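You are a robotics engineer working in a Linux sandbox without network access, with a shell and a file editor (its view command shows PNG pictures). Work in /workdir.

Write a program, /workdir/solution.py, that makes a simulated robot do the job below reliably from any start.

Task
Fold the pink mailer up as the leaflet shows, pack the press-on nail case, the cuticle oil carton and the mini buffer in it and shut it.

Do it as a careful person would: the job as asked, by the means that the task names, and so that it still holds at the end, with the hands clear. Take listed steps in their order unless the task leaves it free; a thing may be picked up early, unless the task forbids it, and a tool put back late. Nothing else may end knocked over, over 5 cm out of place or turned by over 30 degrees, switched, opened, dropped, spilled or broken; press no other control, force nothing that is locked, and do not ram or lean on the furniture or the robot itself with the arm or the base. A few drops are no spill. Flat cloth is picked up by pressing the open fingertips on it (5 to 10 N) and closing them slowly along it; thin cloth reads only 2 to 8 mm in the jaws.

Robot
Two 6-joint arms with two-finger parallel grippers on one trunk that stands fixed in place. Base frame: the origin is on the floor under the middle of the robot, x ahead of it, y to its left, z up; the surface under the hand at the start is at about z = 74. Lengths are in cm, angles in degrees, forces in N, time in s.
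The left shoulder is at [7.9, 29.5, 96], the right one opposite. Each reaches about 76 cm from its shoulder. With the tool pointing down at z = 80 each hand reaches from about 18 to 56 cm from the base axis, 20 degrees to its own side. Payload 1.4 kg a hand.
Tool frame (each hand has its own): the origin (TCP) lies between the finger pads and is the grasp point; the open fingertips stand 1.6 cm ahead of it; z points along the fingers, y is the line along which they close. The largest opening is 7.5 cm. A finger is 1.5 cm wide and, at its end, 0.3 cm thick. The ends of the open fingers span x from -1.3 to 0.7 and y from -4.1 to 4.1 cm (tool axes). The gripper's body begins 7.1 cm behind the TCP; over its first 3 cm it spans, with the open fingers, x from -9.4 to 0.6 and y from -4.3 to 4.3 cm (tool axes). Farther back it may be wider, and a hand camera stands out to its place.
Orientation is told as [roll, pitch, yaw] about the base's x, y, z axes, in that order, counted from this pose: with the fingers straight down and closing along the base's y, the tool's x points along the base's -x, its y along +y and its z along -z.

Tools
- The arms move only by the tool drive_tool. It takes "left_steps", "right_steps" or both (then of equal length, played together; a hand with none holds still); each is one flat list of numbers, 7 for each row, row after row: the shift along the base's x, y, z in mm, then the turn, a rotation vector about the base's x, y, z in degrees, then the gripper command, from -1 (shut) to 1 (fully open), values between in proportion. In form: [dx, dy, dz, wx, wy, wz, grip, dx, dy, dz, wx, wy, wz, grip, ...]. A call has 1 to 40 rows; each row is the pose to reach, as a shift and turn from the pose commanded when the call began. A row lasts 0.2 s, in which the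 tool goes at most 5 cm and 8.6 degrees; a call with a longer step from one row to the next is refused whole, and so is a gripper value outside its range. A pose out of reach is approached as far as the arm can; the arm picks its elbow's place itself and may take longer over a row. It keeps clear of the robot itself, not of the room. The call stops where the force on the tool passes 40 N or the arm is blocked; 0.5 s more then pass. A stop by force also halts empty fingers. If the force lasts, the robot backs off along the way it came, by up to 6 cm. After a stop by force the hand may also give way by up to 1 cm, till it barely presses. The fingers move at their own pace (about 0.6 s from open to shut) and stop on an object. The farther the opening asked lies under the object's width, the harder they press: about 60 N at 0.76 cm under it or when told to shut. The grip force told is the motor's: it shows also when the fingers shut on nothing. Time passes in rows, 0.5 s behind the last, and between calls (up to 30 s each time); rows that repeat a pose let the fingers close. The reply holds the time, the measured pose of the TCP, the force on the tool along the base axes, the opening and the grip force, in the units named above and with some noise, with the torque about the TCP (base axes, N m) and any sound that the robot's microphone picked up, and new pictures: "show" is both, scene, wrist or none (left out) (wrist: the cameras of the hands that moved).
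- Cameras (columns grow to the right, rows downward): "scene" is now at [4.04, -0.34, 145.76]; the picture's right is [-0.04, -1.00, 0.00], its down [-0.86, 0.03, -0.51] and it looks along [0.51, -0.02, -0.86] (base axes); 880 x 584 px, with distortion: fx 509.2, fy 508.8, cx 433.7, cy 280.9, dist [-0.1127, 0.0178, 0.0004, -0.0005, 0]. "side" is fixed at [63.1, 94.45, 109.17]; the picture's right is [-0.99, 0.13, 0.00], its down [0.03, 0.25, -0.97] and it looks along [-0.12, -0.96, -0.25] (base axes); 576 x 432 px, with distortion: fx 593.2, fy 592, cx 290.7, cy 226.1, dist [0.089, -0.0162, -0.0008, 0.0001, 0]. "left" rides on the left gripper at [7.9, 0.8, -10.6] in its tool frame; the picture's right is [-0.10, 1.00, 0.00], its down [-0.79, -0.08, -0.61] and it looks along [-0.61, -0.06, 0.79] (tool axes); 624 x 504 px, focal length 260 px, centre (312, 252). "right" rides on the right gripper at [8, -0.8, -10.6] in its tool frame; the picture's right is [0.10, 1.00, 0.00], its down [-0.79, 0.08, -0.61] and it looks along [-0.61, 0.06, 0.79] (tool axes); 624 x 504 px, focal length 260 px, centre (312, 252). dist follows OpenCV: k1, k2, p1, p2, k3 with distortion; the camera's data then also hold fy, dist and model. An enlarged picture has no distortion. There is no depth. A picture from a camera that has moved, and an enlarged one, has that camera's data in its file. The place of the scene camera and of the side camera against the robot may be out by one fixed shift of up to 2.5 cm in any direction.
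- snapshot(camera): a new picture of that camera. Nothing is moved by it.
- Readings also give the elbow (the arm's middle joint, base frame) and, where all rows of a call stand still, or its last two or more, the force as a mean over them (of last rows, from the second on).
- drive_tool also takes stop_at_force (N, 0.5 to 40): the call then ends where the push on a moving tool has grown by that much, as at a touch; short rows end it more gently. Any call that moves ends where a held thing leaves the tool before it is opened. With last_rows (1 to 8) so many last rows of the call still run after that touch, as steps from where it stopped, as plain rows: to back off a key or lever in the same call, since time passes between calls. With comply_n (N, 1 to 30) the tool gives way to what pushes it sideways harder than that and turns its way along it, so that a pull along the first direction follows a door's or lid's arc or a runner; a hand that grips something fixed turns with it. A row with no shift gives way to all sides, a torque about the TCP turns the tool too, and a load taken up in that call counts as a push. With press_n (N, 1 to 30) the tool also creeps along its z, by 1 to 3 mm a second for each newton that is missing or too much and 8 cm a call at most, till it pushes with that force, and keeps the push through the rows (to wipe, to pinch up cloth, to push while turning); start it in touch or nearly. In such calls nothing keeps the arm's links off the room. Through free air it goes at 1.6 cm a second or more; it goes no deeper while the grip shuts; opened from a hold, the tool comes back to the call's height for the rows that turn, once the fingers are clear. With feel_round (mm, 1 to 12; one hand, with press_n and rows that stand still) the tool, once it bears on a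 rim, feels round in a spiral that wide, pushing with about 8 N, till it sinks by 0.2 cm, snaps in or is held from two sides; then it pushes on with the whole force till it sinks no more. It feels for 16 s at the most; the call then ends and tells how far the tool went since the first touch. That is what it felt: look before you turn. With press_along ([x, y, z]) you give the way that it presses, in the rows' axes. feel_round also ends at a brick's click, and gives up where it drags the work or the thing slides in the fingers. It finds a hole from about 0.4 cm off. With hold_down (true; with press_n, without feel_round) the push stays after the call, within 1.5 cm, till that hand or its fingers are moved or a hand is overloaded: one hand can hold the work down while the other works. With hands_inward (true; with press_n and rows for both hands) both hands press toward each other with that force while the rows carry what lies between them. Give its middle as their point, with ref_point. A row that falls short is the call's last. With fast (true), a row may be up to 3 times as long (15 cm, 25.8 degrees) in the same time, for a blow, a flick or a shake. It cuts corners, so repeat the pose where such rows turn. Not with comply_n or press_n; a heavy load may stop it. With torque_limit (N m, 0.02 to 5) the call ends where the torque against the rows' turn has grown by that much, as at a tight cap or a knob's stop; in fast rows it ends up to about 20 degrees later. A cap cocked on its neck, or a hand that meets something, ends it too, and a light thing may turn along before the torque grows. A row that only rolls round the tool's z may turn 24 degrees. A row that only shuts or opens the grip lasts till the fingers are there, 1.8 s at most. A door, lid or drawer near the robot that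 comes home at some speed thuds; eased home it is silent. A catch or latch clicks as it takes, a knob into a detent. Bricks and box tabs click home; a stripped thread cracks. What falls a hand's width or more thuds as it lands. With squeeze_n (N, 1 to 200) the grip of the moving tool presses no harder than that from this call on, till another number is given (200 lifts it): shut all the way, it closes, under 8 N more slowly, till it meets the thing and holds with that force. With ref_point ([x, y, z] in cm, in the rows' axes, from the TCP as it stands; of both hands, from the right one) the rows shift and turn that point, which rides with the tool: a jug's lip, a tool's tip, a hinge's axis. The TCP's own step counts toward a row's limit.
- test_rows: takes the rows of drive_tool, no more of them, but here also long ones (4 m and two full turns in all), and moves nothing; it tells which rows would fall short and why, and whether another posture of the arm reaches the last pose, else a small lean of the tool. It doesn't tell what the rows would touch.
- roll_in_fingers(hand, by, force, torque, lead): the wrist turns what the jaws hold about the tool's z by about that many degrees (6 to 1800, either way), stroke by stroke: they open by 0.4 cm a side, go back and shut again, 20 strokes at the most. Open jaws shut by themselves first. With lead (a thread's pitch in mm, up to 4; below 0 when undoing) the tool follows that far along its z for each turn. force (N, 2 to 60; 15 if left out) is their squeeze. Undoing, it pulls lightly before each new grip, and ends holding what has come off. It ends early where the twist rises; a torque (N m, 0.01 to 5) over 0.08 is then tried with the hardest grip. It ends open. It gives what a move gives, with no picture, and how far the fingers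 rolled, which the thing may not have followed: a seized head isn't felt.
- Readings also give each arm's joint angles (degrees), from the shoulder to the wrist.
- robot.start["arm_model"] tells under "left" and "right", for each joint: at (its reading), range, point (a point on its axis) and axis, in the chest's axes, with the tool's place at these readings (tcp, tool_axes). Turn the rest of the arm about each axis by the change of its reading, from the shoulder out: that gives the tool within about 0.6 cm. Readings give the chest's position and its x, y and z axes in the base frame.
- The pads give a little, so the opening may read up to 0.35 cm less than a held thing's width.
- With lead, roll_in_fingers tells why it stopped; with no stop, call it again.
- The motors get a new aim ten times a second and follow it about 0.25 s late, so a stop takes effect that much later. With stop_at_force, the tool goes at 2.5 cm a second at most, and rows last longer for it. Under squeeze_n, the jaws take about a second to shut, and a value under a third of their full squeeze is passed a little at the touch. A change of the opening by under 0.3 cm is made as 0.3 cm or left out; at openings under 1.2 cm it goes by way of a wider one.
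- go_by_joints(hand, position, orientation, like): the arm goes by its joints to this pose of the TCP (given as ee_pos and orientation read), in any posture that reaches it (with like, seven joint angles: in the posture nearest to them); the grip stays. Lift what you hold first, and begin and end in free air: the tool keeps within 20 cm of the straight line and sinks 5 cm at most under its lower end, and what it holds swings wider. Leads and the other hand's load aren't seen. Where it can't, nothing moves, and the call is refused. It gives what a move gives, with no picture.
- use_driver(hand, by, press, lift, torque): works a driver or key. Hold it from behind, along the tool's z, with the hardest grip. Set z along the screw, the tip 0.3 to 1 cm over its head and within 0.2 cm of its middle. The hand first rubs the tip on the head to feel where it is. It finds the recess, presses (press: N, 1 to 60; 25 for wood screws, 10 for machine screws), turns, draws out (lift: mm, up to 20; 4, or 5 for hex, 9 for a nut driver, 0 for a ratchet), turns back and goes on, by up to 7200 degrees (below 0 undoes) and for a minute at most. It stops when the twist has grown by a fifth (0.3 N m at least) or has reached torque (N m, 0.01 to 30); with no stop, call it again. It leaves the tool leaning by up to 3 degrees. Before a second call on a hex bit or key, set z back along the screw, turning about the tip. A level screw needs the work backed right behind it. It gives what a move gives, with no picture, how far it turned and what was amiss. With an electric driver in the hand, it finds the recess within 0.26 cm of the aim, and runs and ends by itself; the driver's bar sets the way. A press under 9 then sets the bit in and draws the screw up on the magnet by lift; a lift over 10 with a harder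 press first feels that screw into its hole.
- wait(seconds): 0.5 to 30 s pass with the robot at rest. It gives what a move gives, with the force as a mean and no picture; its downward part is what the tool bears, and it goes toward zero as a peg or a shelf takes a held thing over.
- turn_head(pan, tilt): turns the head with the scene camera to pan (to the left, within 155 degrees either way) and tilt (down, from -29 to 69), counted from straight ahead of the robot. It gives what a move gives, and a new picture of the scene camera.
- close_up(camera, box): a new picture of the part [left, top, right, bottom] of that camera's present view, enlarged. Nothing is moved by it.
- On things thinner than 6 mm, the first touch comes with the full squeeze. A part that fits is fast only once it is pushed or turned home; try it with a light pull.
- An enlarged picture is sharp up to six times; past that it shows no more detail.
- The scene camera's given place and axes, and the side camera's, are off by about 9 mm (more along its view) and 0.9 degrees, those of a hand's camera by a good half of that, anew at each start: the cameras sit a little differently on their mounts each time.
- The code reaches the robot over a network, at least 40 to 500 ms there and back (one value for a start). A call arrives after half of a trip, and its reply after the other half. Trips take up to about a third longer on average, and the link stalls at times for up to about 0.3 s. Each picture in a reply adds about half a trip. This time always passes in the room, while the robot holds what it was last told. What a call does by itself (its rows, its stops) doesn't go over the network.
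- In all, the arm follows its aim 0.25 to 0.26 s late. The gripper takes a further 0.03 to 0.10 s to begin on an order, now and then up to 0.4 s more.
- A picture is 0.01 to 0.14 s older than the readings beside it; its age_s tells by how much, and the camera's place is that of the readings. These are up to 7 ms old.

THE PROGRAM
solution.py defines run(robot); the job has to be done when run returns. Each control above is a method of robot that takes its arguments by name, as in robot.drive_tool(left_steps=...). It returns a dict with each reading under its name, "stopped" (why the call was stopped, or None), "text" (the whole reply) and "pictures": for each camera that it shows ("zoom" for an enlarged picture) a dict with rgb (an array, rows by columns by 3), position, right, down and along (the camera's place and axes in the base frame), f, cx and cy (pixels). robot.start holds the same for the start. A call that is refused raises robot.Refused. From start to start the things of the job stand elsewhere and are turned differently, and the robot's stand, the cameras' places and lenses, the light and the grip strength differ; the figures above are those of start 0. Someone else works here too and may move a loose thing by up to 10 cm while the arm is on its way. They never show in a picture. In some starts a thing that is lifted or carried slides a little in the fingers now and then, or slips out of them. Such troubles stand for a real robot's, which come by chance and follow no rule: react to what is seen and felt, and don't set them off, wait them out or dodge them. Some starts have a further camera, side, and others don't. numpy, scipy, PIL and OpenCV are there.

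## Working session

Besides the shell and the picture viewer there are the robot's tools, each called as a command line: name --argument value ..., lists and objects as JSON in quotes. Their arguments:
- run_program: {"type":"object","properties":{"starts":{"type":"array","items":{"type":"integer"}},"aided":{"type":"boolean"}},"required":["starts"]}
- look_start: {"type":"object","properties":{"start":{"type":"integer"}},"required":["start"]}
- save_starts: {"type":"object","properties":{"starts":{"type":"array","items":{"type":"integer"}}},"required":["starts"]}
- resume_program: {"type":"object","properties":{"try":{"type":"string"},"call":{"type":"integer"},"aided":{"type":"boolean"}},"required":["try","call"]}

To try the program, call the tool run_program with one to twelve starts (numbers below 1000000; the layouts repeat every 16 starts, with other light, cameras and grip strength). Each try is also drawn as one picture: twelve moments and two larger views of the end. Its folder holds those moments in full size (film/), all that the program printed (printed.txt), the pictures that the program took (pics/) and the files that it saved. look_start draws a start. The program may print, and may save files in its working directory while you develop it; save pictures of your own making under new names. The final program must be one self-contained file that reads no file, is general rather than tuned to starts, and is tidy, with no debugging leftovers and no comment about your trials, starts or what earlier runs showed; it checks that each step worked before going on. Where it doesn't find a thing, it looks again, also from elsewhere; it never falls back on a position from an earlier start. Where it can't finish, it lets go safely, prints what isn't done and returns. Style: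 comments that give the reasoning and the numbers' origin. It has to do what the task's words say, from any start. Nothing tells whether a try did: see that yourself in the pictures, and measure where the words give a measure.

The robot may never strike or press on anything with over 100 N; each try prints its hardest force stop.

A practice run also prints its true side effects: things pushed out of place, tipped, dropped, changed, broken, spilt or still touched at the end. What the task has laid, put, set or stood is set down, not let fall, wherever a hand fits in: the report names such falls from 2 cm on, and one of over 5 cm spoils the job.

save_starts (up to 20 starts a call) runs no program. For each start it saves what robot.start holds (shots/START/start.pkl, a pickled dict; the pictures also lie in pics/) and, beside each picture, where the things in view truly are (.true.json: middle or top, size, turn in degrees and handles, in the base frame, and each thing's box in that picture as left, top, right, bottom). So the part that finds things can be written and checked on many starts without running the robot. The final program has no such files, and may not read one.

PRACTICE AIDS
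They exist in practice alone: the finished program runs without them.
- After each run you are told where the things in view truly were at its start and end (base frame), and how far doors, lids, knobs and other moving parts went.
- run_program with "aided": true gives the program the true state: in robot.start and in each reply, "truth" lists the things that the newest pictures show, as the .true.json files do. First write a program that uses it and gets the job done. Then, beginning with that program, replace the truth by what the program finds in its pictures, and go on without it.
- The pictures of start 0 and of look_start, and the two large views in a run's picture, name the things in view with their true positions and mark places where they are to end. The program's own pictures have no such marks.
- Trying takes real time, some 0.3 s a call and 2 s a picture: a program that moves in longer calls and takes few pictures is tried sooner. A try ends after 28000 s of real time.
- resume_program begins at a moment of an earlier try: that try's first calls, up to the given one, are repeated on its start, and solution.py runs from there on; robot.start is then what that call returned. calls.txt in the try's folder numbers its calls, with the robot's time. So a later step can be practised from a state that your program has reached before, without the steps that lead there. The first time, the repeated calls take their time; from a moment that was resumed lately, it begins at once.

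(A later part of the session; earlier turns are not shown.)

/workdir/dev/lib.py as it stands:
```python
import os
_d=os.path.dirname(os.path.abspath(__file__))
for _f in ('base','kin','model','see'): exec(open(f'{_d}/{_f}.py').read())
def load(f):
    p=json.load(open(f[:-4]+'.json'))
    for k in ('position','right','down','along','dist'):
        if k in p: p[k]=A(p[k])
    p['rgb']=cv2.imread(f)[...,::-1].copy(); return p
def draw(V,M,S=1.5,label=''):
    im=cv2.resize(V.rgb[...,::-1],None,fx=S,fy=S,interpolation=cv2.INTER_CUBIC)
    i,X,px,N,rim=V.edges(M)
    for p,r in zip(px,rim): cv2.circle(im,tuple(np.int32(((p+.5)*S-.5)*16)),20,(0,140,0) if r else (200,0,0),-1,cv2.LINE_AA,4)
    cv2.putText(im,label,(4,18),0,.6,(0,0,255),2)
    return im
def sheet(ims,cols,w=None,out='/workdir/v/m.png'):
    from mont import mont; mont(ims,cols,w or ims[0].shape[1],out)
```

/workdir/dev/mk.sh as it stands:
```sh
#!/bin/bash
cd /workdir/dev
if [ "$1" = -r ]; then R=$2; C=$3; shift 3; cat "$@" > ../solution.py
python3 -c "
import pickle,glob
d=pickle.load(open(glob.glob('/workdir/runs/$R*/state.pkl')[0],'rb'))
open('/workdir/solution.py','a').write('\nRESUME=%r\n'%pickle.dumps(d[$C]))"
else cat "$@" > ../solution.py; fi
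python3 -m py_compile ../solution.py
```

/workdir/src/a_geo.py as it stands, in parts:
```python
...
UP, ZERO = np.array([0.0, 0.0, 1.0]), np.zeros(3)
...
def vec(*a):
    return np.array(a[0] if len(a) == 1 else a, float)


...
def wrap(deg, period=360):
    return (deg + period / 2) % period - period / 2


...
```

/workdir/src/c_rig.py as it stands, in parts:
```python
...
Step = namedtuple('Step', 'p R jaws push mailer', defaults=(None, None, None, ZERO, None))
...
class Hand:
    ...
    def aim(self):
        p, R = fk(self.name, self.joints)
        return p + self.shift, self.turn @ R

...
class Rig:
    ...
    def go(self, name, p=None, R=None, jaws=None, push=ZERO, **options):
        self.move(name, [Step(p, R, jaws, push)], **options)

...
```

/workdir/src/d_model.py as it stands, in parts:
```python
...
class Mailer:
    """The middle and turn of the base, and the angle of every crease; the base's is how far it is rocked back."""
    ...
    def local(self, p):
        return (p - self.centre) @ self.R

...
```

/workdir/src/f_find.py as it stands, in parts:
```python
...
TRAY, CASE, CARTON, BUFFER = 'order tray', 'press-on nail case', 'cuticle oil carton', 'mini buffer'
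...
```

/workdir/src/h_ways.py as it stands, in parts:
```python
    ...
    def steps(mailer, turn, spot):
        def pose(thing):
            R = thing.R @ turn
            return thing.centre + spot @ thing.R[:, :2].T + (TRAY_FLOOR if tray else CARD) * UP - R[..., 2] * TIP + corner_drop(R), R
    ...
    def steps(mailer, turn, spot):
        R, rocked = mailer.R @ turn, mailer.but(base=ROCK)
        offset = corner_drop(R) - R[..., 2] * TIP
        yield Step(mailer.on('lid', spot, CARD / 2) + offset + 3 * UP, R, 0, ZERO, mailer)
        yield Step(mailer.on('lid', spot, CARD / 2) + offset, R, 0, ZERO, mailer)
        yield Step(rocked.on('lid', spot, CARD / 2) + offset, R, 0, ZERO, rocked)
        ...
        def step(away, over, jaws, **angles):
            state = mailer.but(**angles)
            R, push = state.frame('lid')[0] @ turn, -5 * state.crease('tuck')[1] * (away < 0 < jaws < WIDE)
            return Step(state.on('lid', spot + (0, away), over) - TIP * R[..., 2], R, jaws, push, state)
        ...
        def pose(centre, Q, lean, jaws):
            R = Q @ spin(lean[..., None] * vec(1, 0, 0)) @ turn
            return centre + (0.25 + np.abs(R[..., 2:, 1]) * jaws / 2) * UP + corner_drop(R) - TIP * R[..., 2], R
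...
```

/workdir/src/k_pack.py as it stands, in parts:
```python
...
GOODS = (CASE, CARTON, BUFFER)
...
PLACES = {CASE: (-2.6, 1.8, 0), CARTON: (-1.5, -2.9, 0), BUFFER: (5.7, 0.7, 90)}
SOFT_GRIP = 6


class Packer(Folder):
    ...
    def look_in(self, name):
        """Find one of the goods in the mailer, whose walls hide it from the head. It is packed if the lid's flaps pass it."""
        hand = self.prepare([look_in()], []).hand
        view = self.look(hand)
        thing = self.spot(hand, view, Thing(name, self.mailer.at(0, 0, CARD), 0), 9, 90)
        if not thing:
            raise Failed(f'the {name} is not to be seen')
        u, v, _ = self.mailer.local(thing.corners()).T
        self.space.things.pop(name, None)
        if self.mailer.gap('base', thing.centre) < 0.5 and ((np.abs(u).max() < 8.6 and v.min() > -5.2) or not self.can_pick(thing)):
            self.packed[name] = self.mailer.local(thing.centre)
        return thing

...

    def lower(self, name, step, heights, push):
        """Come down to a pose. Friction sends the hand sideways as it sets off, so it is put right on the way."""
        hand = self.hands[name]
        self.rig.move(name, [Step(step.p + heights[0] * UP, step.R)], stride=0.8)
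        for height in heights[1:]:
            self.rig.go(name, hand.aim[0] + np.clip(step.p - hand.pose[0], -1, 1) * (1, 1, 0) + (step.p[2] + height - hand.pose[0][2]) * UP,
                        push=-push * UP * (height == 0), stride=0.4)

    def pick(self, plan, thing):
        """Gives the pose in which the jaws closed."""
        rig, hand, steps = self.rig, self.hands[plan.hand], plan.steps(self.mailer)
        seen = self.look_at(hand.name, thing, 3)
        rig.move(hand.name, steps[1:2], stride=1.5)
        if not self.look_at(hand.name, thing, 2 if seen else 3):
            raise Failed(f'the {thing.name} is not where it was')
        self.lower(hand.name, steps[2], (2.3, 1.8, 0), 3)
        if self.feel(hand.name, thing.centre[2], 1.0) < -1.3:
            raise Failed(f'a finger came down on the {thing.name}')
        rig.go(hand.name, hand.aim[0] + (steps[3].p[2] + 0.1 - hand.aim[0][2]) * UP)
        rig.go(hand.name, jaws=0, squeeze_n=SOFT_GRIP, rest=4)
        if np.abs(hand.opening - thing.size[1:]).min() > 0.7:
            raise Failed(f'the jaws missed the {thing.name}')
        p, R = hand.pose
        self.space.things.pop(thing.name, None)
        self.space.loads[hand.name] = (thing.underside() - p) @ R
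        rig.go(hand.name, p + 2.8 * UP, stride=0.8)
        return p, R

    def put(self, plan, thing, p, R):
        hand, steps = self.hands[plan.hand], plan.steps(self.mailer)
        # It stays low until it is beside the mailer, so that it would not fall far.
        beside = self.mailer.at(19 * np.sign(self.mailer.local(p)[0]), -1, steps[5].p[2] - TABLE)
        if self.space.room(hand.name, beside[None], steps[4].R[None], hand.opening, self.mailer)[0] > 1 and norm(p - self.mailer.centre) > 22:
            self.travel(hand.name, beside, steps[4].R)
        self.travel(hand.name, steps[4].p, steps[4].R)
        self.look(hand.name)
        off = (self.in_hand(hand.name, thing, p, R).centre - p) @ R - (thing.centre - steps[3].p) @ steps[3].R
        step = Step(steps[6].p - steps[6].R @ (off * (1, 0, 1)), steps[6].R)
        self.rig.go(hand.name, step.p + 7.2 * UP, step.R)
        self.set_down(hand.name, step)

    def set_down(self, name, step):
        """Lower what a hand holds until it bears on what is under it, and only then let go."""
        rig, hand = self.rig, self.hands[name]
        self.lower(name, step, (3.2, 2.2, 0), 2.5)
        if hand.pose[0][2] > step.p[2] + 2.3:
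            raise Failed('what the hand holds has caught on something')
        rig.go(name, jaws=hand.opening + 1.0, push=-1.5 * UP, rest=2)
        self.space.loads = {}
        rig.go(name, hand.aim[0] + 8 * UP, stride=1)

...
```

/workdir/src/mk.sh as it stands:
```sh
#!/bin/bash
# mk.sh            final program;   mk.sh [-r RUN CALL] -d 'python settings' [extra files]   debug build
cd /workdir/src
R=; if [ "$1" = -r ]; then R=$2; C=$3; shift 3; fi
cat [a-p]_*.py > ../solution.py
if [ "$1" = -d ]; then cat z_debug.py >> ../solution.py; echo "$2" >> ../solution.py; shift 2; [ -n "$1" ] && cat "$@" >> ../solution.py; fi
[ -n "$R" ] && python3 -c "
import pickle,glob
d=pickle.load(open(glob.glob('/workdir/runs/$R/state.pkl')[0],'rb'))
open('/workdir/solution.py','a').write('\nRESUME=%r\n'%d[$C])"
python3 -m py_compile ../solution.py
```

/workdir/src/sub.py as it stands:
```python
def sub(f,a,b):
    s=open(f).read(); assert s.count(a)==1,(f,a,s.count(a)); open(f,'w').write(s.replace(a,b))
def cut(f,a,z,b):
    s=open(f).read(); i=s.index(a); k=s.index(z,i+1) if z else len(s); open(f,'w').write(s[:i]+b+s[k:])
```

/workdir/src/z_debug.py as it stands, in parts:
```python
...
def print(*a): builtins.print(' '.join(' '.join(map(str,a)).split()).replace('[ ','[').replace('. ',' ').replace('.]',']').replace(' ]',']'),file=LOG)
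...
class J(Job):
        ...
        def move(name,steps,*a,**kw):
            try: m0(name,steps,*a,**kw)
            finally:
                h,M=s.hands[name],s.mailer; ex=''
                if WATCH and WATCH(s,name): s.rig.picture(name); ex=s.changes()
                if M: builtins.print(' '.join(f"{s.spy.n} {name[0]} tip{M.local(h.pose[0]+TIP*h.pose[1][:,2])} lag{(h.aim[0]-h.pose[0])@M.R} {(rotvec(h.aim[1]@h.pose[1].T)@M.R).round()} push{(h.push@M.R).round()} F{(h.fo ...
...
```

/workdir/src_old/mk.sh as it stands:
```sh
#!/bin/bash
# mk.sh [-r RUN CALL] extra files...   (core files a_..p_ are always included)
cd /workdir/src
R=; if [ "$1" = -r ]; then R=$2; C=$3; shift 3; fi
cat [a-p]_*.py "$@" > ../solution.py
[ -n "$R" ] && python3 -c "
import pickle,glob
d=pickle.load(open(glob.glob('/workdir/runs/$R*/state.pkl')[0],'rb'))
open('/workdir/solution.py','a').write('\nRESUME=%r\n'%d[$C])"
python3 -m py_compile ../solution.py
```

```bash
cd /workdir/src; cat i_bench.py z_debug.py; nproc; for r in 114 115 116 117 118; do grep -o "cuticle[^}]*" ../runs/${r}_start2/trace.txt | tail -3; done
```

```text
# ---------------------------------------------------------------- keeping track

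GAZES = ((-3, 60), (-25, 62), (22, 58), (-3, 45))  # pan and tilt; the first shows all that the hands can reach


class Eyes:
    """The head's camera tells where things are. A hand's camera tells where that hand is among them."""

    def __init__(self, robot):
        self.rig, self.space = Rig(robot), Space()
        self.hands = self.rig.hands
        self.mailer = self.wood = self.gaze = self.head = None
        self.head_turn, self.head_shift = np.eye(3), np.zeros(3)
        self.woods = {name: wood_colour(View(robot.start['pictures'][name])) for name in HANDS}

    def balls(self, name, pad=0.0):
        hand = self.hands[name]
        X, r, _ = body(name, *hand.pose, hand.opening)
        return X, r + pad

    def head_view(self, around=None, gaze=None):
        """The whole scene in a direction, or a close-up around some points."""
        if around is None:
            picture = self.rig.picture('scene') if gaze == self.gaze else self.rig.call('turn_head', pan=gaze[0], tilt=gaze[1])['pictures']['scene']
        else:
            px, size = project(self.head, around), self.head['rgb'].shape[1::-1]
            box = *np.clip(px.min(0) - 30, 0, np.subtract(size, 60)), *np.clip(px.max(0) + 30, 60, size)
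            picture = self.rig.call('close_up', camera='scene', box=[int(a) for a in box])['pictures']['zoom']
        view = View(picture, None, [ball for name in HANDS for ball in zip(*self.balls(name, 1.0))])
        view.turn, view.shift = self.head_turn, self.head_shift
        plate = [(CHEST[1][0] + 0.3, y, CHEST[1][2]) for y in range(-45, 46, 5)] + [(0, y, CHEST[1][2]) for y in (45, -45)]
        cv2.fillPoly(view.blind, [np.int32(project(view.camera, vec(plate)))], 1)
        if around is None:
            self.gaze, self.head = gaze, view.camera
        return view

    def hand_view(self, name, load=()):
        hand, picture = self.hands[name], self.rig.picture(name)
        p, R = hand.raw
        if hand.opening > 6 and len(hand.mounts) < 7:
            hand.mounts += [d for d in [mount_error(picture, p, R, hand.opening)] if d is not None]
        place = picture['position'] + R @ np.median(hand.mounts or [np.zeros(3)], 0)
        picture = {**picture, 'position': hand.pose[0] + hand.turn @ (place - p),
                   **{k: hand.turn @ picture[k] for k in ('right', 'down', 'along')}}
        own = list(zip(*self.balls(name, 0.45)))[:len(BALLS) - 4]
        own += [(hand.pose[0] + hand.pose[1] @ point + UP, 1.8) for point in load]
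        view = View(picture, hand.pose[0], own + list(zip(*self.balls(OTHER[name], 1.3))))
        # Many pictures show little but the mailer, so a camera keeps the most wooden colour that it has seen.
        self.woods[name] = min(self.woods[name], wood_colour(view), key=lambda wood: 2 * wood[0] - wood[1])
        return view

    def search(self, thing, view=None):
        """Find a thing near its last place or anywhere, turning the head if need be. Gives it and the view."""
        for gaze in GAZES:
            view = view or self.head_view(gaze=gaze)
            self.wood = self.wood or wood_colour(view)
            for radius, turn in ((13, 36), (42, 180)):
                found, score = find(view, self.wood, thing, radius, turn)
                if score > (0.36 if thing.name == CASE else 0.45) + 0.2 * (turn < 180):
                    return found, view
            view = None
        raise Failed(f'the {thing.name} is not to be seen')

    def make_out(self, view, mailer, creases):
        """Fit the mailer closely. If it has another shape than was thought, the rough search may have put it wrong."""
        shapes = [with_angles(self.mailer, [(name, angle)]) for name, spread in creases.items() for angle in likely_angles(mailer, name, spread, 25)]
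        found = [find(view, self.wood, state, 18, 48) for state in [mailer] + shapes]
        mailer = found[np.argmax([score + 0.04 * (k == 0) for k, (_, score) in enumerate(found)])][0]
        close = self.head_view(mailer.rims())
        mailer = refine([close], fit(close, mailer, place=1, yaw=3, **doubts(mailer, 5, **creases))[0], **creases)
        mailer, share = fit(close, mailer, place=0.3, yaw=1, reach=1, **doubts(mailer, 3))
        if share < 0.55:
            raise Failed('the mailer does not look as it should')
        return mailer

    def take_stock(self, **creases):
        """Find mailer, tray and table afresh. The head's camera is put where, on average, it agrees with the hands."""
        fixes = np.vstack([hand.fixes for hand in self.hands.values()])
        offset = fixes.sum(0) / max(len(fixes), 1) * (1, 1, 0, 0, 0, 0)
        self.head_shift = self.head_shift - offset[:3]
        for hand in self.hands.values():
            hand.fixes, hand.shift = hand.fixes - offset, hand.shift - offset[:3]
        mailer, view = self.search(self.mailer or Mailer((45, -5), 0))
        if self.mailer is None:
            # The flat blank's size and shape tell the camera's height and tilt.
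            mailer = fit(view, mailer, turn=0.6, shift=1.5, place=9, yaw=9)[0]
            self.head_turn, self.head_shift = view.turn, view.shift
        else:
            mailer = self.make_out(view, mailer, creases)
        self.mailer, tray = mailer.settled(), self.search(self.space.things.get(TRAY) or Thing(TRAY, vec(55, 5, TABLE), 0), view)[0]
        self.space.things[TRAY], self.space.table = tray, self.space.table or Table(view, self.wood, mailer, tray)
        self.space.table.map.middle -= offset[:3]

    def register(self, name, view, **creases):
        """Fit a hand's view to the mailer. If that takes more than a hand is ever off, the mailer has been moved."""
        def guesses():
            yield np.eye(3), ZERO, 1
            seen = find(view, self.woods[name], self.mailer, 6, 12)[0]
            turn = rot(UP, self.mailer.yaw - seen.yaw)
            yield turn, self.mailer.centre - view.pivot - turn @ (seen.centre - view.pivot), 1
            for shift in (ZERO, *1.5 * arm_plane(np.arange(0, 360, 90))[0]):
                yield np.eye(3), shift, 1.4
        fits, hand = [], self.hands[name]
        for view.turn, view.shift, doubt in guesses():
            mailer, found = fit(view, self.mailer, turn=2.5 * doubt, shift=0.7 * doubt, reach=2.5 * doubt, **doubts(self.mailer, 2.5, **creases))
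            fits.append((agreement(view, mailer), found, mailer, view.turn, view.shift))
            view.turn, view.shift = np.eye(3), ZERO
            if found > (0.8 if len(hand.fixes) else 0.9):
                break
        _, found, mailer, view.turn, view.shift = max(fits, key=lambda result: result[0])
        if found < 0.5 or norm(hand.shift + view.shift) > (3.5 if len(hand.fixes) > 4 else 5.5):
            raise Failed(f'the {name} hand does not see the mailer where it was')
        return mailer

    def look(self, name, **creases):
        """Put a hand's pose right by what its camera shows of the mailer, and the creases that it is to work on."""
        view = self.hand_view(name, self.space.loads.get(name, ()))
        self.mailer = self.register(name, view, **creases).settled()
        self.hands[name].put_right(view.shift, view.turn)
        return view

    def measure(self, name, **creases):
        """See with two cameras what has become of the creases that a hand has worked on."""
        head, view = self.head_view(self.mailer.rims()), self.hand_view(name)
        mailer, found = fit(head, self.mailer, place=0.7, yaw=2.5, **creases)
        if found > 0.6:
            self.mailer = self.mailer.moved(mailer.centre, mailer.yaw)
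        mailer = refine([head, view], self.register(name, view, **creases), **creases)
        self.mailer = fit(view, mailer, turn=1, shift=0.3, reach=1, **doubts(mailer, 2.5))[0].settled()
        self.hands[name].put_right(view.shift, view.turn)


class Bench(Eyes):
    """Both hands at the mailer: getting about, holding it, and sliding it to where they can work on it."""

    held = None

    def travel(self, name, p, R, jaws=None):
        """Go to a pose through free air. With no jaws given, the grip stays as it is."""
        hand = self.hands[name]
        if norm(p - hand.aim[0]) > 15 or norm(rotvec(R @ hand.aim[1].T)) > 45:
            hand.expect(R)
        self.space.skew[name], slim = hand.turn, None if jaws is None else min(jaws, hand.jaws)
        for _ in range(2):
            poses, room = self.space.route(name, hand.aim, (p, R), hand.opening if slim is None else slim, self.mailer, self.balls(OTHER[name]))
            if room > -0.3:
                self.rig.move(name, [Step(*pose, slim) for pose in poses] + [Step(jaws=jaws)], stride=3.5)
                hand.check_aim()
                return
            if not self.held or self.held.hand == name:
                self.park(OTHER[name])
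        raise Failed(f'the {name} hand found no free way')

    def park(self, name):
        hand = self.hands[name]
        if norm(hand.aim[0] - PARKED[name][0]) > 6:
            if self.mailer:
                poses, _ = self.space.route(name, hand.aim, PARKED[name], hand.jaws, self.mailer, self.balls(OTHER[name]))
            else:
                poses = zip(*fk(name, np.linspace(hand.joints, ik(name, *PARKED[name])[0], 12)))
            self.rig.move(name, [Step(*pose) for pose in poses] + [Step(jaws=WIDE)], stride=3.5, squeeze_n=200)
            hand.check_aim()

    def survey(self, **creases):
        self.let_go()
        for name in sorted(HANDS, key=lambda name: -self.hands[name].pose[0][2]):
            self.park(name)
        self.take_stock(**creases)

    def approach(self, plan):
        """Bring a hand to the first step of a plan. Its jaws stay open until its camera's mount is known."""
        step = plan.steps(self.mailer)[0]
        self.travel(plan.hand, step.p, step.R, WIDE if len(self.hands[plan.hand].mounts) < 3 else step.jaws)

    def touch_down(self, name, over, pressing):
        """Meet a surface at 2 cm a second, for a faster touch is a blow, and then press."""
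        self.rig.move(name, [over])
        self.rig.move(name, [pressing._replace(push=-6 * UP)], stride=0.4)
        self.rig.move(name, [pressing], stride=0.8)

    def feel(self, name, level, most):
        """A fingertip that presses on something tells its own height better than the camera does."""
        hand = self.hands[name]
        p, R = hand.pose
        error = level - (p + fingertip(R, hand.opening, -UP) - corner_drop(R))[2]
        hand.shift = hand.shift + np.clip(error, -most, most) * UP
        return error

    def grip(self, plan, name):
        """Close on a panel. Gives the rest of the plan's steps for the spot and the turn at which the jaws did close."""
        rig, hand, steps = self.rig, self.hands[plan.hand], plan.steps(self.mailer)
        rig.move(hand.name, steps[:2], stride=1.5)
        rig.settle(hand.name, steps[1])
        rig.go(hand.name, jaws=0)
        (p, R), (Q, t) = hand.pose, steps[2].mailer.frame(name)
        if norm(p - steps[1].p) > 2:
            raise Failed('the jaws did not get over the card')
        return list(plan.way.steps(self.mailer, Q.T @ R, ((p + TIP * R[:, 2] - t) @ Q)[:2]))[2:]

    def hold(self, plan, look=True):
        self.approach(plan)
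        if not plan.way.pinched:
            if look:
                self.look(plan.hand)
            steps = plan.steps(self.mailer)
            self.touch_down(plan.hand, *steps[1:3])
            self.rig.move(plan.hand, steps[3:], stride=1.5)
        else:
            self.look(plan.hand, **{plan.way.pinched: 4})
            steps = self.grip(plan, plan.way.pinched)
            self.rig.move(plan.hand, steps[1:], stride=1.0)
        self.held, self.mailer = plan, steps[-1].mailer

    def lean_back(self, angle):
        """The hand that holds a back ear turns the back wall to an angle."""
        hand, by = self.hands[self.held.hand], angle - self.mailer.angle['back']
        (p, R), Q, pivot = hand.aim, rot(self.mailer.u, by), self.mailer.crease('back')[0]
        self.rig.go(hand.name, pivot + Q @ (p - pivot), Q @ R, push=hand.push, stride=1)
        self.mailer = self.mailer.but(back=angle)

    def let_go(self):
        if self.held:
            if self.held.way in AT_EAR.values() and not self.mailer.stands('L'):
                self.lean_back(64)  # where it would spring to
            name, pinched, self.held = self.held.hand, self.held.way.pinched, None
            p, R = self.hands[name].pose
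            if pinched:
                self.rig.move(name, [Step(p, R), Step(jaws=3)], rest=3)
                self.rig.go(name, p - 6 * R[:, 2])
            else:
                self.rig.move(name, [Step(p + 0.5 * UP, R), Step(p + 4 * UP)])

    def back_off(self):
        """Whatever the hands were about: ease the push, open the jaws, and draw the fingers out along their length."""
        holder, self.held, self.space.loads = self.held and self.held.hand, None, {}
        for name in sorted(HANDS, key=lambda name: name == holder):
            hand = self.hands[name]
            if self.mailer and hand.pose[0][2] < TABLE + 26:
                # Bent card springs back and takes the soft hand along, so the aim follows it twice.
                for step in (lambda p, R: Step(), Step, Step, lambda p, R: Step(jaws=max(hand.opening + 1, 3), push=hand.push),
                             lambda p, R: Step(p - 7 * R[:, 2]), lambda p, R: Step(p + 3 * UP)):
                    with suppress(Failed):
                        self.rig.move(name, [step(*hand.pose)], stride=1.2, rest=2)

    def plan(self, ways, holds):
        plan = choose(self.space, self.mailer, ways, holds, self.held)
        if not plan or plan.room < 0:
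            raise Failed('the hands have no room')
        return plan

    def prepare(self, ways, holds):
        """Choose how to do a piece of work, hold the mailer for it, and bring the working hand over its start."""
        plan = self.plan(ways, holds)
        old, new = self.held, plan.hold
        if not (old and new and (old.way, old.i, old.hand) == (new.way, new.i, new.hand)):
            self.let_go()
            self.park(plan.hand if new else OTHER[plan.hand])
            if new:
                self.hold(new)
        self.approach(plan)
        return plan

    def stand(self, home, works, inertia=0.5):
        """Slide the mailer to a place near home where the hands have room for these works, unless it is at one."""
        for inertia in (inertia, 1.2):
            goal = best_stand(self.space, self.mailer, home, works, inertia)[1]
            for near in (0.8, 2, 3):
                if apart(goal.pose, self.mailer.pose) > near:
                    plan = plan_slide(self.space, self.mailer, goal)
                    self.let_go()
                    self.park(OTHER[plan.hand])
                    self.hold(plan)
                    self.survey()
            if goal is self.mailer:
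                return


import pickle, time, zlib, base64, traceback, builtins
np.set_printoptions(precision=1, suppress=True, linewidth=200)
RESUME=None; STOP_AT=None; MAX_TIME=9000; K0=None; WATCH=None
SHORT={'fw':'front','bw':'back','lfe':'fearL','rfe':'fearR','lbe':'bearL','rbe':'bearR','low':'outerL','row':'outerR','lwt':'topL','rwt':'topR','liw':'innerL','riw':'innerR','l':'lid','llw':'wingL','rlw':'wingR','tf':'tuck'}
LOG=open('log.txt','w',buffering=1)
def print(*a): builtins.print(' '.join(' '.join(map(str,a)).split()).replace('[ ','[').replace('. ',' ').replace('.]',']').replace(' ]',']'),file=LOG)
class Spy:
    def __init__(s,robot):
        s._r=robot; s.n=0; s.T={}; s.start=robot.start; s.Refused=robot.Refused; s.take(robot.start); s.t=0
    def take(s,r):
        for t in r.get('truth',[]): s.T[t['name']]=t
        s.t=r.get('t',0) or s.__dict__.get('t',0)
    def __getattr__(s,k):
        f=getattr(s._r,k)
        def call(**kw):
            s.n+=1; r=f(**kw); s.take(r)
            ex=' / '.join(l for l in r['text'].split('\n') if not l.startswith(('t:','left_','right_','chest','head pan','left joints allow','right joints allow','picture','truth','stops so far')) and l.strip())
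            if ex and k=='drive_tool': print(' >>',s.n,ex[:150])
            return r
        return call
def holds_table():
    return {**{k:v for k,v in globals().items() if isinstance(v,Way)},**{k+n:w for k,v in globals().items() if isinstance(v,dict) and k.isupper() for n,w in v.items() if isinstance(w,Way)}}
def enc(o):
    if isinstance(o,Way): return ('#way',[k for k,v in holds_table().items() if v is o][0])
    if type(o).__name__ in ('Hand','Space','Table','Map','Thing','Mailer','Plan'): return ('#obj',type(o).__name__,enc(o.__dict__))
    if isinstance(o,dict): return {k:enc(v) for k,v in o.items()}
    if isinstance(o,np.ndarray) and o.size>9999: return ('#zero',o.shape) if o.ndim==3 else o.round(1).clip(-30,30)
    return o
def dec(o):
    if isinstance(o,dict): return {k:dec(v) for k,v in o.items()}
    if isinstance(o,tuple) and o and isinstance(o[0],str):
        if o[0]=='#way': return holds_table()[o[1]]
        if o[0]=='#zero': return np.zeros(o[1],np.uint8)
        if o[0]=='#obj': c=globals()[o[1]]; x=c.__new__(c); x.__dict__.update(dec(o[2])); return x.but() if o[1]=='Mailer' else x
    return o
class Quit(Exception): pass
class J(Job):
    def __init__(s,robot):
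        st=pickle.loads(zlib.decompress(base64.b64decode(RESUME))) if RESUME and robot.start.get('t',1)>0 else None
        if st: robot.start.update({h+k:v for h in HANDS for k,v in (('_ee_pos',(30,0,90)),('_orientation',(0,0,0)),('_opening',0),('_ft_force',(0,0,0))) if h+k not in robot.start})
        if st: robot.start['pictures']={h:dict(rgb=np.full((99,99,3),128,np.uint8),position=vec(50,0,130),along=-UP,right=vec(0,-1,0),down=vec(-1,0,0),f=50,cx=50,cy=50) for h in HANDS}
        s.spy=Spy(robot); super().__init__(s.spy); s.marks={}; s.old={}; s.t0=time.time(); s.k=0; s.k0=0
        if st:
            s.spy.n=st['n']; s.spy.T={**st['T'],**s.spy.T}; s.k0=K0 or st['k']; d=dec(st['job'])
            for h in HANDS: s.hands[h].__dict__.update(d['hands'][h].__dict__)
            s.space.__dict__.update(d['space'].__dict__); s.__dict__.update({k:v for k,v in d.items() if k not in ('hands','space')})
            if s.mailer: s.old=dict(s.mailer.angle)
        f0=s.rig.follow
        def follow(name,steps,*a,**kw):
            n=s.spy.n; M=f0(name,steps,*a,**kw); k=[k for k in PANELS if abs(steps[0].mailer.angle[k]-steps[-1].mailer.angle[k])>1]
            if s.spy.T: s.rig.picture(name)
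            print(f' {n}-{s.spy.n} follow',*[f'{c} {M.angle[c]:.0f}/{s.true().angle[c]:.0f}' for c in k],s.hands[name].force@M.R,s.changes()); return M
        s.rig.follow=follow; m0=s.rig.move; TR=open('trace.txt','w',buffering=1)
        def move(name,steps,*a,**kw):
            try: m0(name,steps,*a,**kw)
            finally:
                h,M=s.hands[name],s.mailer; ex=''
                if WATCH and WATCH(s,name): s.rig.picture(name); ex=s.changes()
                if M: builtins.print(' '.join(f"{s.spy.n} {name[0]} tip{M.local(h.pose[0]+TIP*h.pose[1][:,2])} lag{(h.aim[0]-h.pose[0])@M.R} {(rotvec(h.aim[1]@h.pose[1].T)@M.R).round()} push{(h.push@M.R).round()} F{(h.force@M.R).round()} o{h.opening} {ex}".split()).replace('[ ','[').replace('. ',' ').replace('.]',']').replace(' ]',']'),file=TR)
        s.rig.move=move
    def true(s):
        T=s.spy.T
        if not T: return s.mailer
        m=T['pink mailer']
        return Mailer(m['centre'],m['yaw'],**{SHORT[''.join(w[0] for w in n.split()[2:])]:t['now'] for n,t in T.items() if 'now' in t and n.startswith('pink mailer')})
    def changes(s):
        M=s.true(); now={**M.angle,'x':M.centre[0]*3,'y':M.centre[1]*3,'yaw':M.yaw}; d={k:v for k,v in now.items() if abs(v-s.old.get(k,0))>2}; s.old.update(d); t=s.spy.T and s.spy.T['pink mailer']['tilt']
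        return '{'+' '.join([f'{k}={v/3:.1f}' if k in 'xy' else f'{k}={v:.0f}' for k,v in d.items()]+[f'TILT {t}']*bool(t))+'}' if d or t else ''
    def errors(s,creases=()):
        T,M=s.true(),s.mailer; e=M.centre-T.centre
        return ' '.join([f'{k}~{M.angle[k]:.0f}/{T.angle[k]:.0f}' for k in PANELS if k in creases or abs(M.angle[k]-T.angle[k])>6]+[f'd{e[:2]}{wrap(M.yaw-T.yaw):.0f}',s.changes()])
    def draw(s,view,M,tag=''):
        im=view.rgb[...,::-1].copy(); im[view.blind>0]=im[view.blind>0]*.7
        i,X,px,N,rim,*_=view.edges(M)
        for p,r in zip(px,rim): cv2.circle(im,tuple(np.int32(p*16)),20,(0,140,0) if r else (200,0,0),-1,cv2.LINE_AA,4)
        for t in s.space.things.values():
            if (unit(t.corners()-view.camera['position'])@view.camera['along']).min()>.3:
                for p in project(view.camera,t.corners()): cv2.circle(im,tuple(np.int32(p*16)),30,(0,0,255),-1,cv2.LINE_AA,4)
        cv2.imwrite(f'fit{s.spy.n:04d}{tag}.jpg',im)
    def keep(s,view,tag):
        pickle.dump(dict(cam={k:v for k,v in view.given.items() if k!='rgb'},jpg=cv2.imencode('.jpg',view.rgb[...,::-1],[1,97])[1],blind=np.packbits(view.blind>0),pivot=view.pivot,turn=view.turn,shift=view.shift,
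            M=enc(s.mailer),T=s.spy.T,wood=s.wood),open(f'view{s.spy.n:04d}{tag}.pkl','wb')); s.views[tag[0]=='h']=view; return view
    views={}
    def hand_view(s,name,*a): return s.keep(super().hand_view(name,*a),name[0])
    def head_view(s,*a,**k): return s.keep(super().head_view(*a,**k),'h')
    def seen(s,f,name,creases):
        h=s.hands[name]; a=h.shift
        try: return getattr(super(),f)(name,**creases)
        finally:
            s.draw(s.views[0],s.mailer)
            if f=='measure': s.draw(s.views[1],s.mailer,'h')
            print(f' {s.spy.n} {f} {name[0]} by{norm(h.shift-a):.1f} {h.shift}{rotvec(h.turn).round()}',s.errors(creases))
    def look(s,name,**creases): return s.seen('look',name,creases)
    def measure(s,name,**creases): s.seen('measure',name,creases)
    def take_stock(s,**creases):
        super().take_stock(**creases); s.draw(s.views[1],s.mailer,'h'); print(f' {s.spy.n} stock',s.errors(creases))
    def tell(s,t):
        T=s.spy.T; n=t.name
        return f"{n.split()[-1]}{s.mailer.local(t.centre)}{wrap(t.yaw-s.mailer.yaw,180):.0f}"+(f" true{s.true().local(T[n]['centre']-t.size*UP/2)}{wrap(T[n]['yaw']-s.true().yaw,180):.0f} t{T[n]['tilt']}" if n in T else '')
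    def find_goods(s):
        super().find_goods(); s.draw(s.views[1],s.mailer,'h'); print(f' {s.spy.n} goods',*map(s.tell,s.space.things.values()))
    def look_in(s,name):
        try: t=super().look_in(name); print(f' {s.spy.n} look_in',s.tell(t),name in s.packed); return t
        finally: s.draw(s.views[0],s.mailer)
    def in_hand(s,name,thing,*a):
        r=super().in_hand(name,thing,*a); print(f' {s.spy.n} in_hand',(r.centre-thing.centre)@thing.R); return r
    def look_at(s,name,thing,radius):
        h=s.hands[name]; a=h.shift; r=super().look_at(name,thing,radius); print(f' {s.spy.n} look_at {r} by{norm(h.shift-a):.1f} {h.shift}{rotvec(h.turn).round()}'); return r
    def feel(s,name,level,most):
        e=super().feel(name,level,most); print(f' {s.spy.n} feel {e:.2f}'); return e
    def grip(s,plan,name):
        r=super().grip(plan,name); print(f' {s.spy.n} grip {name} {s.hands[plan.hand].opening}'); return r
    def plan(s,ways,holds):
        plan=super().plan(ways,holds); M=s.mailer
        def say(pl):
            R=M.R.T@pl.steps(M)[-1].R; return f'{pl.hand[0]} {pl.way.spot[pl.i]} z{R[:,2]} x{R[:,0]}'
        print(f'{s.spy.n} PLAN {plan.way.steps.__qualname__.split(".")[0]} {plan.room:.1f}',say(plan),'| '+say(plan.hold) if plan.hold else ''); return plan
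    def finish(s,stage):
        s.k+=1
        if s.k<s.k0: return []
        if STOP_AT and STOP_AT in stage[0][0]: s.mark(stage[0][0]); raise Quit
        return super().finish(stage)
    def attempt(s,text,work,creases):
        s.mark(text)
        if time.time()-s.t0>MAX_TIME: raise Quit
        super().attempt(text,work,creases)
    def mark(s,tag):
        job={k:v for k,v in s.__dict__.items() if k not in ('spy','rig','marks','old','t0','k','k0')}
        s.marks[s.spy.n]=base64.b64encode(zlib.compress(pickle.dumps(dict(n=s.spy.n,T=s.spy.T,k=s.k,job=enc(job)))))
        pickle.dump(s.marks,open('state.pkl','wb')); print(f'== {s.spy.n} {tag} ({time.time()-s.t0:.0f}s, t={s.spy.t:.0f})'); s.last=tag
def run(robot):
    j=J(robot)
    try: j.do()
    except Quit: pass
    except Exception: print('CRASH',traceback.format_exc()[-700:])
    builtins.print(open('log.txt').read().splitlines()[-1][-300:])
2
```

```bash
cd /workdir/src; cat lib.py sub.py; sed -n 62,182p h_ways.py
```

```text
import glob as _g, json, os, sys, time, pickle
for _f in sorted(_g.glob('/workdir/src/[a-p]_*.py')): exec(compile(open(_f).read(), _f, 'exec'))
np.set_printoptions(precision=2, suppress=True, linewidth=200)
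def load(f):
    p=json.load(open(f[:-4]+'.json'))
    for k in ('position','right','down','along','dist'):
        if k in p: p[k]=vec(p[k])
    p['rgb']=cv2.imread(f)[...,::-1].copy(); return p
def sheet(ims,cols,w=None,out='/workdir/v/m.png'):
    sys.path.append('/workdir/dev'); from mont import mont; mont(ims,cols,w or ims[0].shape[1],out)
def why(S,M,way,top=3,hands=HANDS):
    steps=list(way.steps(M,way.turn,way.spot))
    for h in hands:
        rows=[]
        for i in range(len(way.turn)):
            c={}
            for k,st in enumerate(steps):
                X,r,m=body(h,st.p[i],st.R[i],st.jaws); q=ik(h,st.p[i],st.R[i])[0]; lim=np.minimum(q-RANGES[:,0],RANGES[:,1]-q)
                d={('J%d'%(lim.argmin()+1) if lim.min()<=m+1e-6 else 'reach'):((m-3)/5,'')}
                off=np.maximum(CHEST[0]-X,X-CHEST[1])
                G={'chest':norm(np.maximum(off,0))+np.minimum(off.max(-1),0),'table':X[:,2]-TABLE+way.allowance('table')}
                G.update({'thing%d'%n:t.gap(X) for n,t in enumerate([S.table,*S.things.values()])})
                G.update({n:(st.mailer.gap(n,X)+way.allowance(n)-r)*WORTH+r for n in PANELS if st.mailer.outline(n)[:,2].max()>TABLE+.5})
                for n,g in G.items(): b=(g-r).argmin(); d[n]=((g-r)[b],str(BALLS[b,:3].round()).replace('. ',' ') if b<len(BALLS) else 'arm')
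                for n,(v,b) in d.items():
                    if n not in c or v<c[n][0]: c[n]=(v,k,b)
            w=sorted(c.items(),key=lambda e:e[1][0])[:3]; rows.append((w[0][1][0],i,w))
        for v,i,w in sorted(rows,key=lambda e:-e[0])[:top]:
            R=M.R.T@steps[1].R[i]; print('  ',h[0],i,'z',R[:,2].round(1),'x',R[:,0].round(1),way.spot[i],*[f'{n} {a:.1f}@{k}{b}' for n,(a,k,b) in w])
def top(p,z=74):
    X,Y=np.meshgrid(np.arange(105,10,-1/2),np.arange(62,-72,-1/2),indexing='ij')
    m=project(p,np.stack([X,Y,0*X+z],-1).reshape(-1,3)).reshape(*X.shape,2)
    return lambda im:cv2.remap(im,np.float32(m),None,1)
def shot(s,cam='scene',run=102): return load(sorted(_g.glob(f'/workdir/runs/{run}_start{s}/pics/*{cam}.png'))[-1])
def truth(s): return {t['name']:t for t in json.load(open(f'/workdir/shots/{s}/pics/000_scene.true.json'))['things']}
SET=(0,1,2,3,4,5,6,7,8,11,12,14)
def headview(p):
    v=View(p); cv2.fillPoly(v.blind,[np.int32(project(p,vec([(18,y,85.4) for y in range(-45,46,5)]+[(0,45,85.4),(0,-45,85.4)])))],1); return v
def survey(s):
    v=headview(shot(s)); w=v.wood=wood_colour(v); M,q=find(v,w,Mailer((45,-5),0),40); M,f=fit(v,M,turn=.6,shift=1.5,place=9,yaw=9)
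    tray,qt=find(v,w,Thing(TRAY,vec(55,5,TABLE),0),40,90); return v,M,tray,Table(v,w,M,tray),(q,f,qt)

def state(run,n):
    import zlib,base64
    src=open('/workdir/src/z_debug.py').read(); exec(src[src.index('def holds_table'):src.index('class Quit')],globals())
    st=pickle.loads(zlib.decompress(base64.b64decode(pickle.load(open(f'/workdir/runs/{run}/state.pkl','rb'))[n])))
    j=Job.__new__(Job); j.__dict__.update(dec(st['job'])); return j
def view(run,n):
    src=open('/workdir/src/z_debug.py').read(); exec(src[src.index('SHORT='):src.index('LOG=')]+src[src.index('def holds_table'):src.index('class Quit')],globals())
    f=n if isinstance(n,str) else _g.glob(f'/workdir/runs/{run}/view{n:04d}*.pkl')[0]
    d=pickle.load(open(f,'rb')); v=View({**d['cam'],'rgb':cv2.imdecode(d['jpg'],1)[...,::-1].copy()},d['pivot']); v.turn,v.shift,v.wood=d['turn'],d['shift'],d['wood']
    v.blind=np.float32(np.unpackbits(d['blind'])[:v.pink.size].reshape(v.pink.shape)); v.M=dec(d['M']); v.truth=T=d['T']
    if T: m=T['pink mailer']; v.T=Mailer(m['centre'],m['yaw'],**{SHORT[''.join(w[0] for w in n.split()[2:])]:t['now'] for n,t in T.items() if 'now' in t and n.startswith('pink mailer')})
    return v
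def draw(v,M):
    im=v.rgb[...,::-1].copy(); im[v.blind>0]=im[v.blind>0]*.7; i,X,px,N,rim,*_=v.edges(M)
    for p,r in zip(px,rim): cv2.circle(im,tuple(np.int32(p*16)),20,(0,140,0) if r else (200,0,0),-1,cv2.LINE_AA,4)
    return im
def tabim(v,tab):
    im=np.uint8(np.dstack([tab.map.of(v,v.rgb[...,k]) for k in (2,1,0)])); im[tab.free<0,2]=255; im[tab.inside<0]//=2; return im[::-1,::-1][20:215].copy()
def sub(f,a,b):
    s=open(f).read(); assert s.count(a)==1,(f,a,s.count(a)); open(f,'w').write(s.replace(a,b))
def cut(f,a,z,b):
    s=open(f).read(); i=s.index(a); k=s.index(z,i+1) if z else len(s); open(f,'w').write(s[:i]+b+s[k:])
    """Where the TCP is when the outer finger bears on a panel's outer face, so far in from its free edge.

    While the panel is flatter than the finger, it is the edge that lies on the finger.
    """
    edge, out = mailer.on(name, spot, -CARD / 2), mailer.crease(name)[1]
    along, face = mailer.across(name)
    finger = -R[..., 2]
    return edge - depth * np.where(dot(finger, face)[..., None] > 0, finger, along) - fingertip(R, jaws, out)


def sweep_over(name, bend, length, rest, cost=0.0):
    """The outer finger goes under a raised panel, leaning, and comes upright as it pushes the panel round its level crease.

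    Upright, it keeps its height however the load makes the soft wrist lag.
    """
    def steps(mailer, turn, spot):
        rest, (crease, out, up) = mailer.angle[name], mailer.crease(name)
        jaws = SWEEP_JAWS if rest > 5 else WIDE
        mailer = mailer if rest > 5 else mailer.but(**{name: 17})
        width = dot(mailer.on(name, spot) - crease, mailer.across(name)[0])[..., None]

        def turned(angle):
            return rot(np.cross(up, out), np.interp(angle, (35, 80), (27, 0))) @ mailer.R @ turn
        R = turned(rest)
        bite = np.clip((mailer.on(name, spot)[..., 2:] - TABLE - 0.3 - corner_drop(R)[..., 2:]) / -R[..., 2:, 2], 0, 1.8)
        p, down = bearing(mailer, name, spot, R, bite, jaws), 4 * (bite < 1.8)
        yield Step(p + 2 * out + 4 * UP, R, jaws, ZERO, mailer)
        yield Step(p + 2 * out, R, jaws, -down * UP, mailer)
        # A low edge stays on the finger by friction, which takes a push toward the crease.
        stick = np.interp(rest, (22, 35), (6, 0))
        yield Step(p + 0.1 * UP, R, jaws, -stick * out * (rest > 5), mailer)
        for angle in [a for a in (25, 45, 65, 85, 110, 132, 152) if mailer.angle[name] + 7 < a < bend - 10] + [bend]:
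            state, depth = mailer.but(**{name: angle}), np.interp(angle, (110, 132), (2, 1.4))
            along, face = state.across(name)
            # The push is that for a soft crease: too much would send the finger up and over the edge.
            push = 0.7 * face * crease_torque(length, angle, rest) / (width - depth * (angle > 80)) - along * np.interp(angle, (35, 80), (stick, 0))
            opening = np.interp(angle, (17, 65), (jaws, SWEEP_JAWS))
            yield Step(bearing(state, name, spot, turned(angle), depth, opening), turned(angle), opening, push, state)
    # Under a low edge there is no room for a slanting fingertip.
    tilts, twists = ((0, -15, 15), (0, 180)) if rest < 20 else ((0, -18, 18, -32, 32), (0, 180, 20, -20, 160, 200))
    return Way(steps, turns(PANELS[name][2], (6, 15, -3), tilts, twists), EDGE[name], ('table', name), cost=cost)


def roll_over(side):
    """The inner finger carries a side flap up and over; the outer one comes down behind the outer wall and backs it."""
    outer, top, inner = wall_creases(side)

    def steps(mailer, turn, spot):
        out, mailer, rest = mailer.crease(outer)[1], mailer.but(back=90), (mailer.angle[outer], mailer.angle[top] + mailer.angle[inner])
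        # Angles of the outer wall and of the two creases of its top together, as equally stiff creases share a push.
        stages = np.clip([(6, 10), (25, 25), (45, 42), (68, 58), (84, 75), (88, 100), (90, 125), (90, 150)], np.minimum(rest, (90, 125)), None)
        for k, (wall, fold) in enumerate(np.unique(stages, axis=0)):
            state, slope = mailer.but(**{outer: wall, top: fold / 2, inner: fold / 2, 'fear' + side: 90, 'bear' + side: 90}), wall + fold
            R = rot(np.cross(UP, out), np.interp(slope, (50, 125), (34, 0))) @ mailer.R @ turn
            # It ends off the middle, so that the finger's heel is clear of the walls.
            v = np.interp(slope, (16, 160), (0, 2)) * turn[..., 1, :1]
            edge, (along, face) = state.on(inner, spot + v * (0, 1), -CARD / 2), state.across(inner)
            tip = edge - np.where(dot(R[..., 2], face)[..., None] < 0, -(2.0 if k == 0 else 2.8) * R[..., 2] - 0.6 * out, 1.9 * along - 0.15 * out)
            jaws = 0 if slope < 130 else min(WIDE, dot(state.crease(top)[0] - state.on(inner, (SIGN[side] * 21, 0)), out) + np.interp(fold, (100, 150), (3, 0.6)))
            p = tip - fingertip(R, jaws, -out)
            if k == 0:
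                start = p + (2.5 * out if slope < 110 else 1.5 * UP)
                yield Step(start + 4 * UP, R, jaws, ZERO, mailer)
                yield Step(start, R, jaws, ZERO, mailer)
            yield Step(p, R, jaws, face * crease_torque(11, fold / 2) / 4.2 * (fold < 120), state)
        # The tabs only reach their slots when the fingers squeeze close to them.
        state = mailer.but(**{outer: 90, top: 90, inner: 90})
        yield Step(state.on(outer, (SIGN[side] * 11.3, 0) + v * (0, 1), 0.35) - TIP * R[..., 2], R, 2.6, ZERO, state)
    return Way(steps, turns(PANELS[outer][2], (0,), (0, -15, 15, -28, 28), (0, 180)), EDGE[inner], ('table', outer, top, inner, 'fear' + side, 'bear' + side))


def swing_in(name):
    """Shut fingers reach down beside an ear whose wall is held upright, and push it right round its crease."""
    wall, radii = PANELS[name][0], BALLS[:FINGER_BALLS, 3]
    (s, _), (_, t) = PANELS[name][2], PANELS[wall][2]

    def against(state, R, spot):
        """The TCP's place when the fingers, which widen upward, touch the ear."""
        p = state.on(name, spot[..., :2]) - TIP * R[..., 2]
        outside, over = state.beside(name, p[..., None, :] + BALLS[:FINGER_BALLS, :3] @ np.swapaxes(R, -1, -2))
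        return p - np.where(outside < radii / 2, over + radii + CARD / 2, 0).max(-1)[..., None] * state.across(name)[1]

    def steps(mailer, turn, spot):
        mailer, rest = mailer if mailer.angle[wall] > 70 else mailer.but(**{wall: 86}), mailer.angle[name]
        for angle in np.linspace(rest, EAR_BEND, 2 + int((EAR_BEND - rest) / 20)):
            state = mailer.but(**{name: angle})
            # The third number of a spot tells how far the hand rolls along with the ear.
            R, face = mailer.R @ turn @ spin(spot[..., 2:] * s * t * np.interp(angle, (20, 150), (0, 1)) * UP), state.across(name)[1]
            p = against(state, R, spot)
            if angle == rest:
                yield Step(p - 1.6 * face - 6 * R[..., 2], R, 0, ZERO, mailer)
                yield Step(p - 1.6 * face, R, 0, ZERO, mailer)
            yield Step(p, R, 0, 0.8 * crease_torque(5.65, angle, rest) / 3.8 * face, state)
    R, lean = leaning((0, 14, 28, 42))
    heel = atan2(t * R[:, 1, 0], -s * R[:, 0, 0])
    keep, spots = np.abs(heel + 25) < 90, [(s * 13.5, t * 8.8, roll) for roll in (0, 45, 90)]
    return Way(steps, (R[keep], (lean / 40 + np.abs(heel + 15) / 120)[keep]), spots, (name, wall), cost=(0, 0.15, 0.4))


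def pinch(mailer, name, turn, spot):
    """The pose of a hand whose fingertips reach to a spot of a panel; turn is given in the panel's frame."""
    R = mailer.frame(name)[0] @ turn
    return mailer.on(name, spot, 0.35 * name.startswith('outer')) - TIP * R[..., 2], R


def in_plane(out, slants):
    """Tool axes, in a panel's frame, that come over its edge on one side and close on its faces, and their cost."""
    out = vec(*out, 0)
    slant, side = vec(list(product(slants, (1, -1)))).T
    return spin(np.outer(slant, UP)) @ axes(-out + 0 * side[:, None], np.outer(side, np.cross(UP, out))), np.abs(slant) / 100


def take_wall(name, spots, path=()):
    """An upright wall is pinched from above, to keep it and the mailer in place or to slide them along a path."""
    def steps(mailer, turn, spot):
        # A crease that is bent a little farther springs back, but one that is opened stays open.
        mailer = mailer.but(**{name: np.clip(92, mailer.angle[name], mailer.angle[name] + 8 * (name in HANDLES))})
        p, R = pinch(mailer, name, turn, spot)
        yield Step(p - 6 * R[..., 2], R, 3, ZERO, mailer)
        yield Step(p, R, 3, ZERO, mailer)
        yield Step(p, R, 0, ZERO, mailer)
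```

```bash
cd /workdir/src; cat > t.py <<'E'
from lib import *
import glob
last=None
for run in (114,115,116,117,118):
    for f in sorted(glob.glob(f'/workdir/runs/{run}_start2/view*.pkl')):
        T=pickle.load(open(f,'rb'))['T']; m=T['pink mailer']; M=Mailer(m['centre'],m['yaw'])
        s=' '.join(f"{M.local(vec(T[n]['centre'])).round(1)}{wrap(T[n]['yaw']-m['yaw'],180):.0f}" for n in GOODS)
        if s!=last: print(run,f[-9:-4],s)
        last=s
E
python3 t.py | tail -22
```

```text
116 0624r [-2.1  1.1  1.1]1 [-0.8 -3.9  1.1]-2 [6.6 1.4 1.1]88
116 0632h [-2.3  1.2  1.1]2 [-0.9 -3.9  1.1]-2 [6.6 1.3 1.1]87
116 0635r [-2.3  1.2  1.2]2 [-0.9 -3.8  1.3]-2 [6.7 1.3 1.2]87
116 0643h [-2.3  1.2  1.1]2 [-0.9 -3.8  1.1]-2 [6.7 1.3 1.1]87
116 0647l [-2.4  1.2  1.1]1 [-0.9 -3.9  1.1]-3 [6.6 1.2 1.1]86
116 0656h [-2.4  1.2  1.1]2 [-1.  -3.9  1.1]-2 [6.6 1.3 1.1]87
117 0549r [-2.1  1.5  1.1]-2 [-1.2 -3.7  1.1]0 [5.3 1.7 1.1]89
117 0555l [-2.2  1.5  1.2]-2 [-1.3 -3.6  1.4]0 [5.3 1.8 1.2]89
117 0562h [-2.1  1.5  1.2]-2 [-1.3 -3.6  1.4]0 [5.3 1.8 1.2]89
117 0568r [-2.1  1.5  1.1]-2 [-1.3 -3.7  1.1]0 [5.3 1.8 1.1]89
117 0577h [-2.1  1.4  1.1]-2 [-1.3 -3.8  1.1]1 [5.3 1.7 1.1]89
117 0588h [-2.1  1.4  1.1]-2 [-1.2 -3.8  1.1]1 [5.3 1.7 1.1]89
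117 0597r [-2.1  1.5  1.1]-2 [-1.2 -3.8  1.2]1 [5.3 1.8 1.1]89
117 0610h [-2.1  1.6  1.2]-3 [-1.3 -3.8  1.3]0 [5.4 1.7 1.1]88
117 0629h [-2.3  1.1  1.1]-2 [-1.3 -4.3  1.1]1 [5.3 1.5 1.1]-90
117 0642h [-2.2  1.3  1.1]-2 [-1.2 -4.2  1.1]1 [5.3 1.6 1.1]-90
117 0703h [-2.2  1.3  1.1]-2 [-1.3 -4.2  1.1]0 [5.4 1.6 1.1]-90
118 0633r [-2.3  1.1  1.1]-2 [-1.3 -4.3  1.1]1 [5.3 1.5 1.1]-90
118 0642h [-2.3  1.2  1.1]-2 [-1.3 -4.3  1.1]1 [5.4 1.5 1.1]-90
118 0670h [-2.3  1.1  1.1]-2 [-1.2 -4.1  1.1]1 [5.3 1.5 1.1]-90
118 0683h [-2.3  1.1  1.1]-2 [-1.2 -4.   1.1]1 [5.3 1.5 1.1]-90
118 0711h [-2.3  1.2  1.1]-2 [-1.3 -3.7  1.1]0 [5.4 1.6 1.1]-90
```

```bash
cd /workdir/src; cat > t.py <<'E'
from sub import *
f='k_pack.py'
sub(f,"SOFT_GRIP = 6\n","SOFT_GRIP = 6\nSNUG = 1.0  # just over the floor the carton is moved up to the case, for the tuck flap comes down 1.1 cm inside the front wall\n")
sub(f,"v.min() > -5.2","v.min() > -4.2")
cut(f,"    def lower(self","    def pick(self",'''    def lower(self, name, step, offsets, push):
        """Come down to a pose by way of offsets from it. Friction sends the hand sideways as it sets off, so it is put right at each."""
        hand = self.hands[name]
        self.rig.move(name, [Step(step.p + offsets[0], step.R)], stride=0.8)
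        for offset in offsets[1:]:
            lack = np.clip(step.p + offset - hand.pose[0], (-1.4, -1.4, -4), 1.4)
            self.rig.go(name, hand.aim[0] + lack, push=-push * UP * (offset is offsets[-1]), stride=0.4)

''')
sub(f,"self.lower(hand.name, steps[2], (2.3, 1.8, 0), 3)","self.lower(hand.name, steps[2], [2.3 * UP, 1.8 * UP, ZERO], 3)")
sub(f,"        self.set_down(hand.name, step)\n","        self.set_down(hand.name, step, SNUG * self.mailer.v * (thing.name == CARTON))\n")
sub(f,"def set_down(self, name, step):","def set_down(self, name, step, aside=ZERO):")
sub(f,"self.lower(name, step, (3.2, 2.2, 0), 2.5)","self.lower(name, step, [3.2 * UP, 2.2 * UP] + [0.8 * UP, 0.7 * UP + aside] * bool(aside.any()) + [aside], 2.5)")
E
python3 t.py; ./mk.sh -d 'TRIES=3; MAX_TIME=6000'
```

```text
(no output)
```

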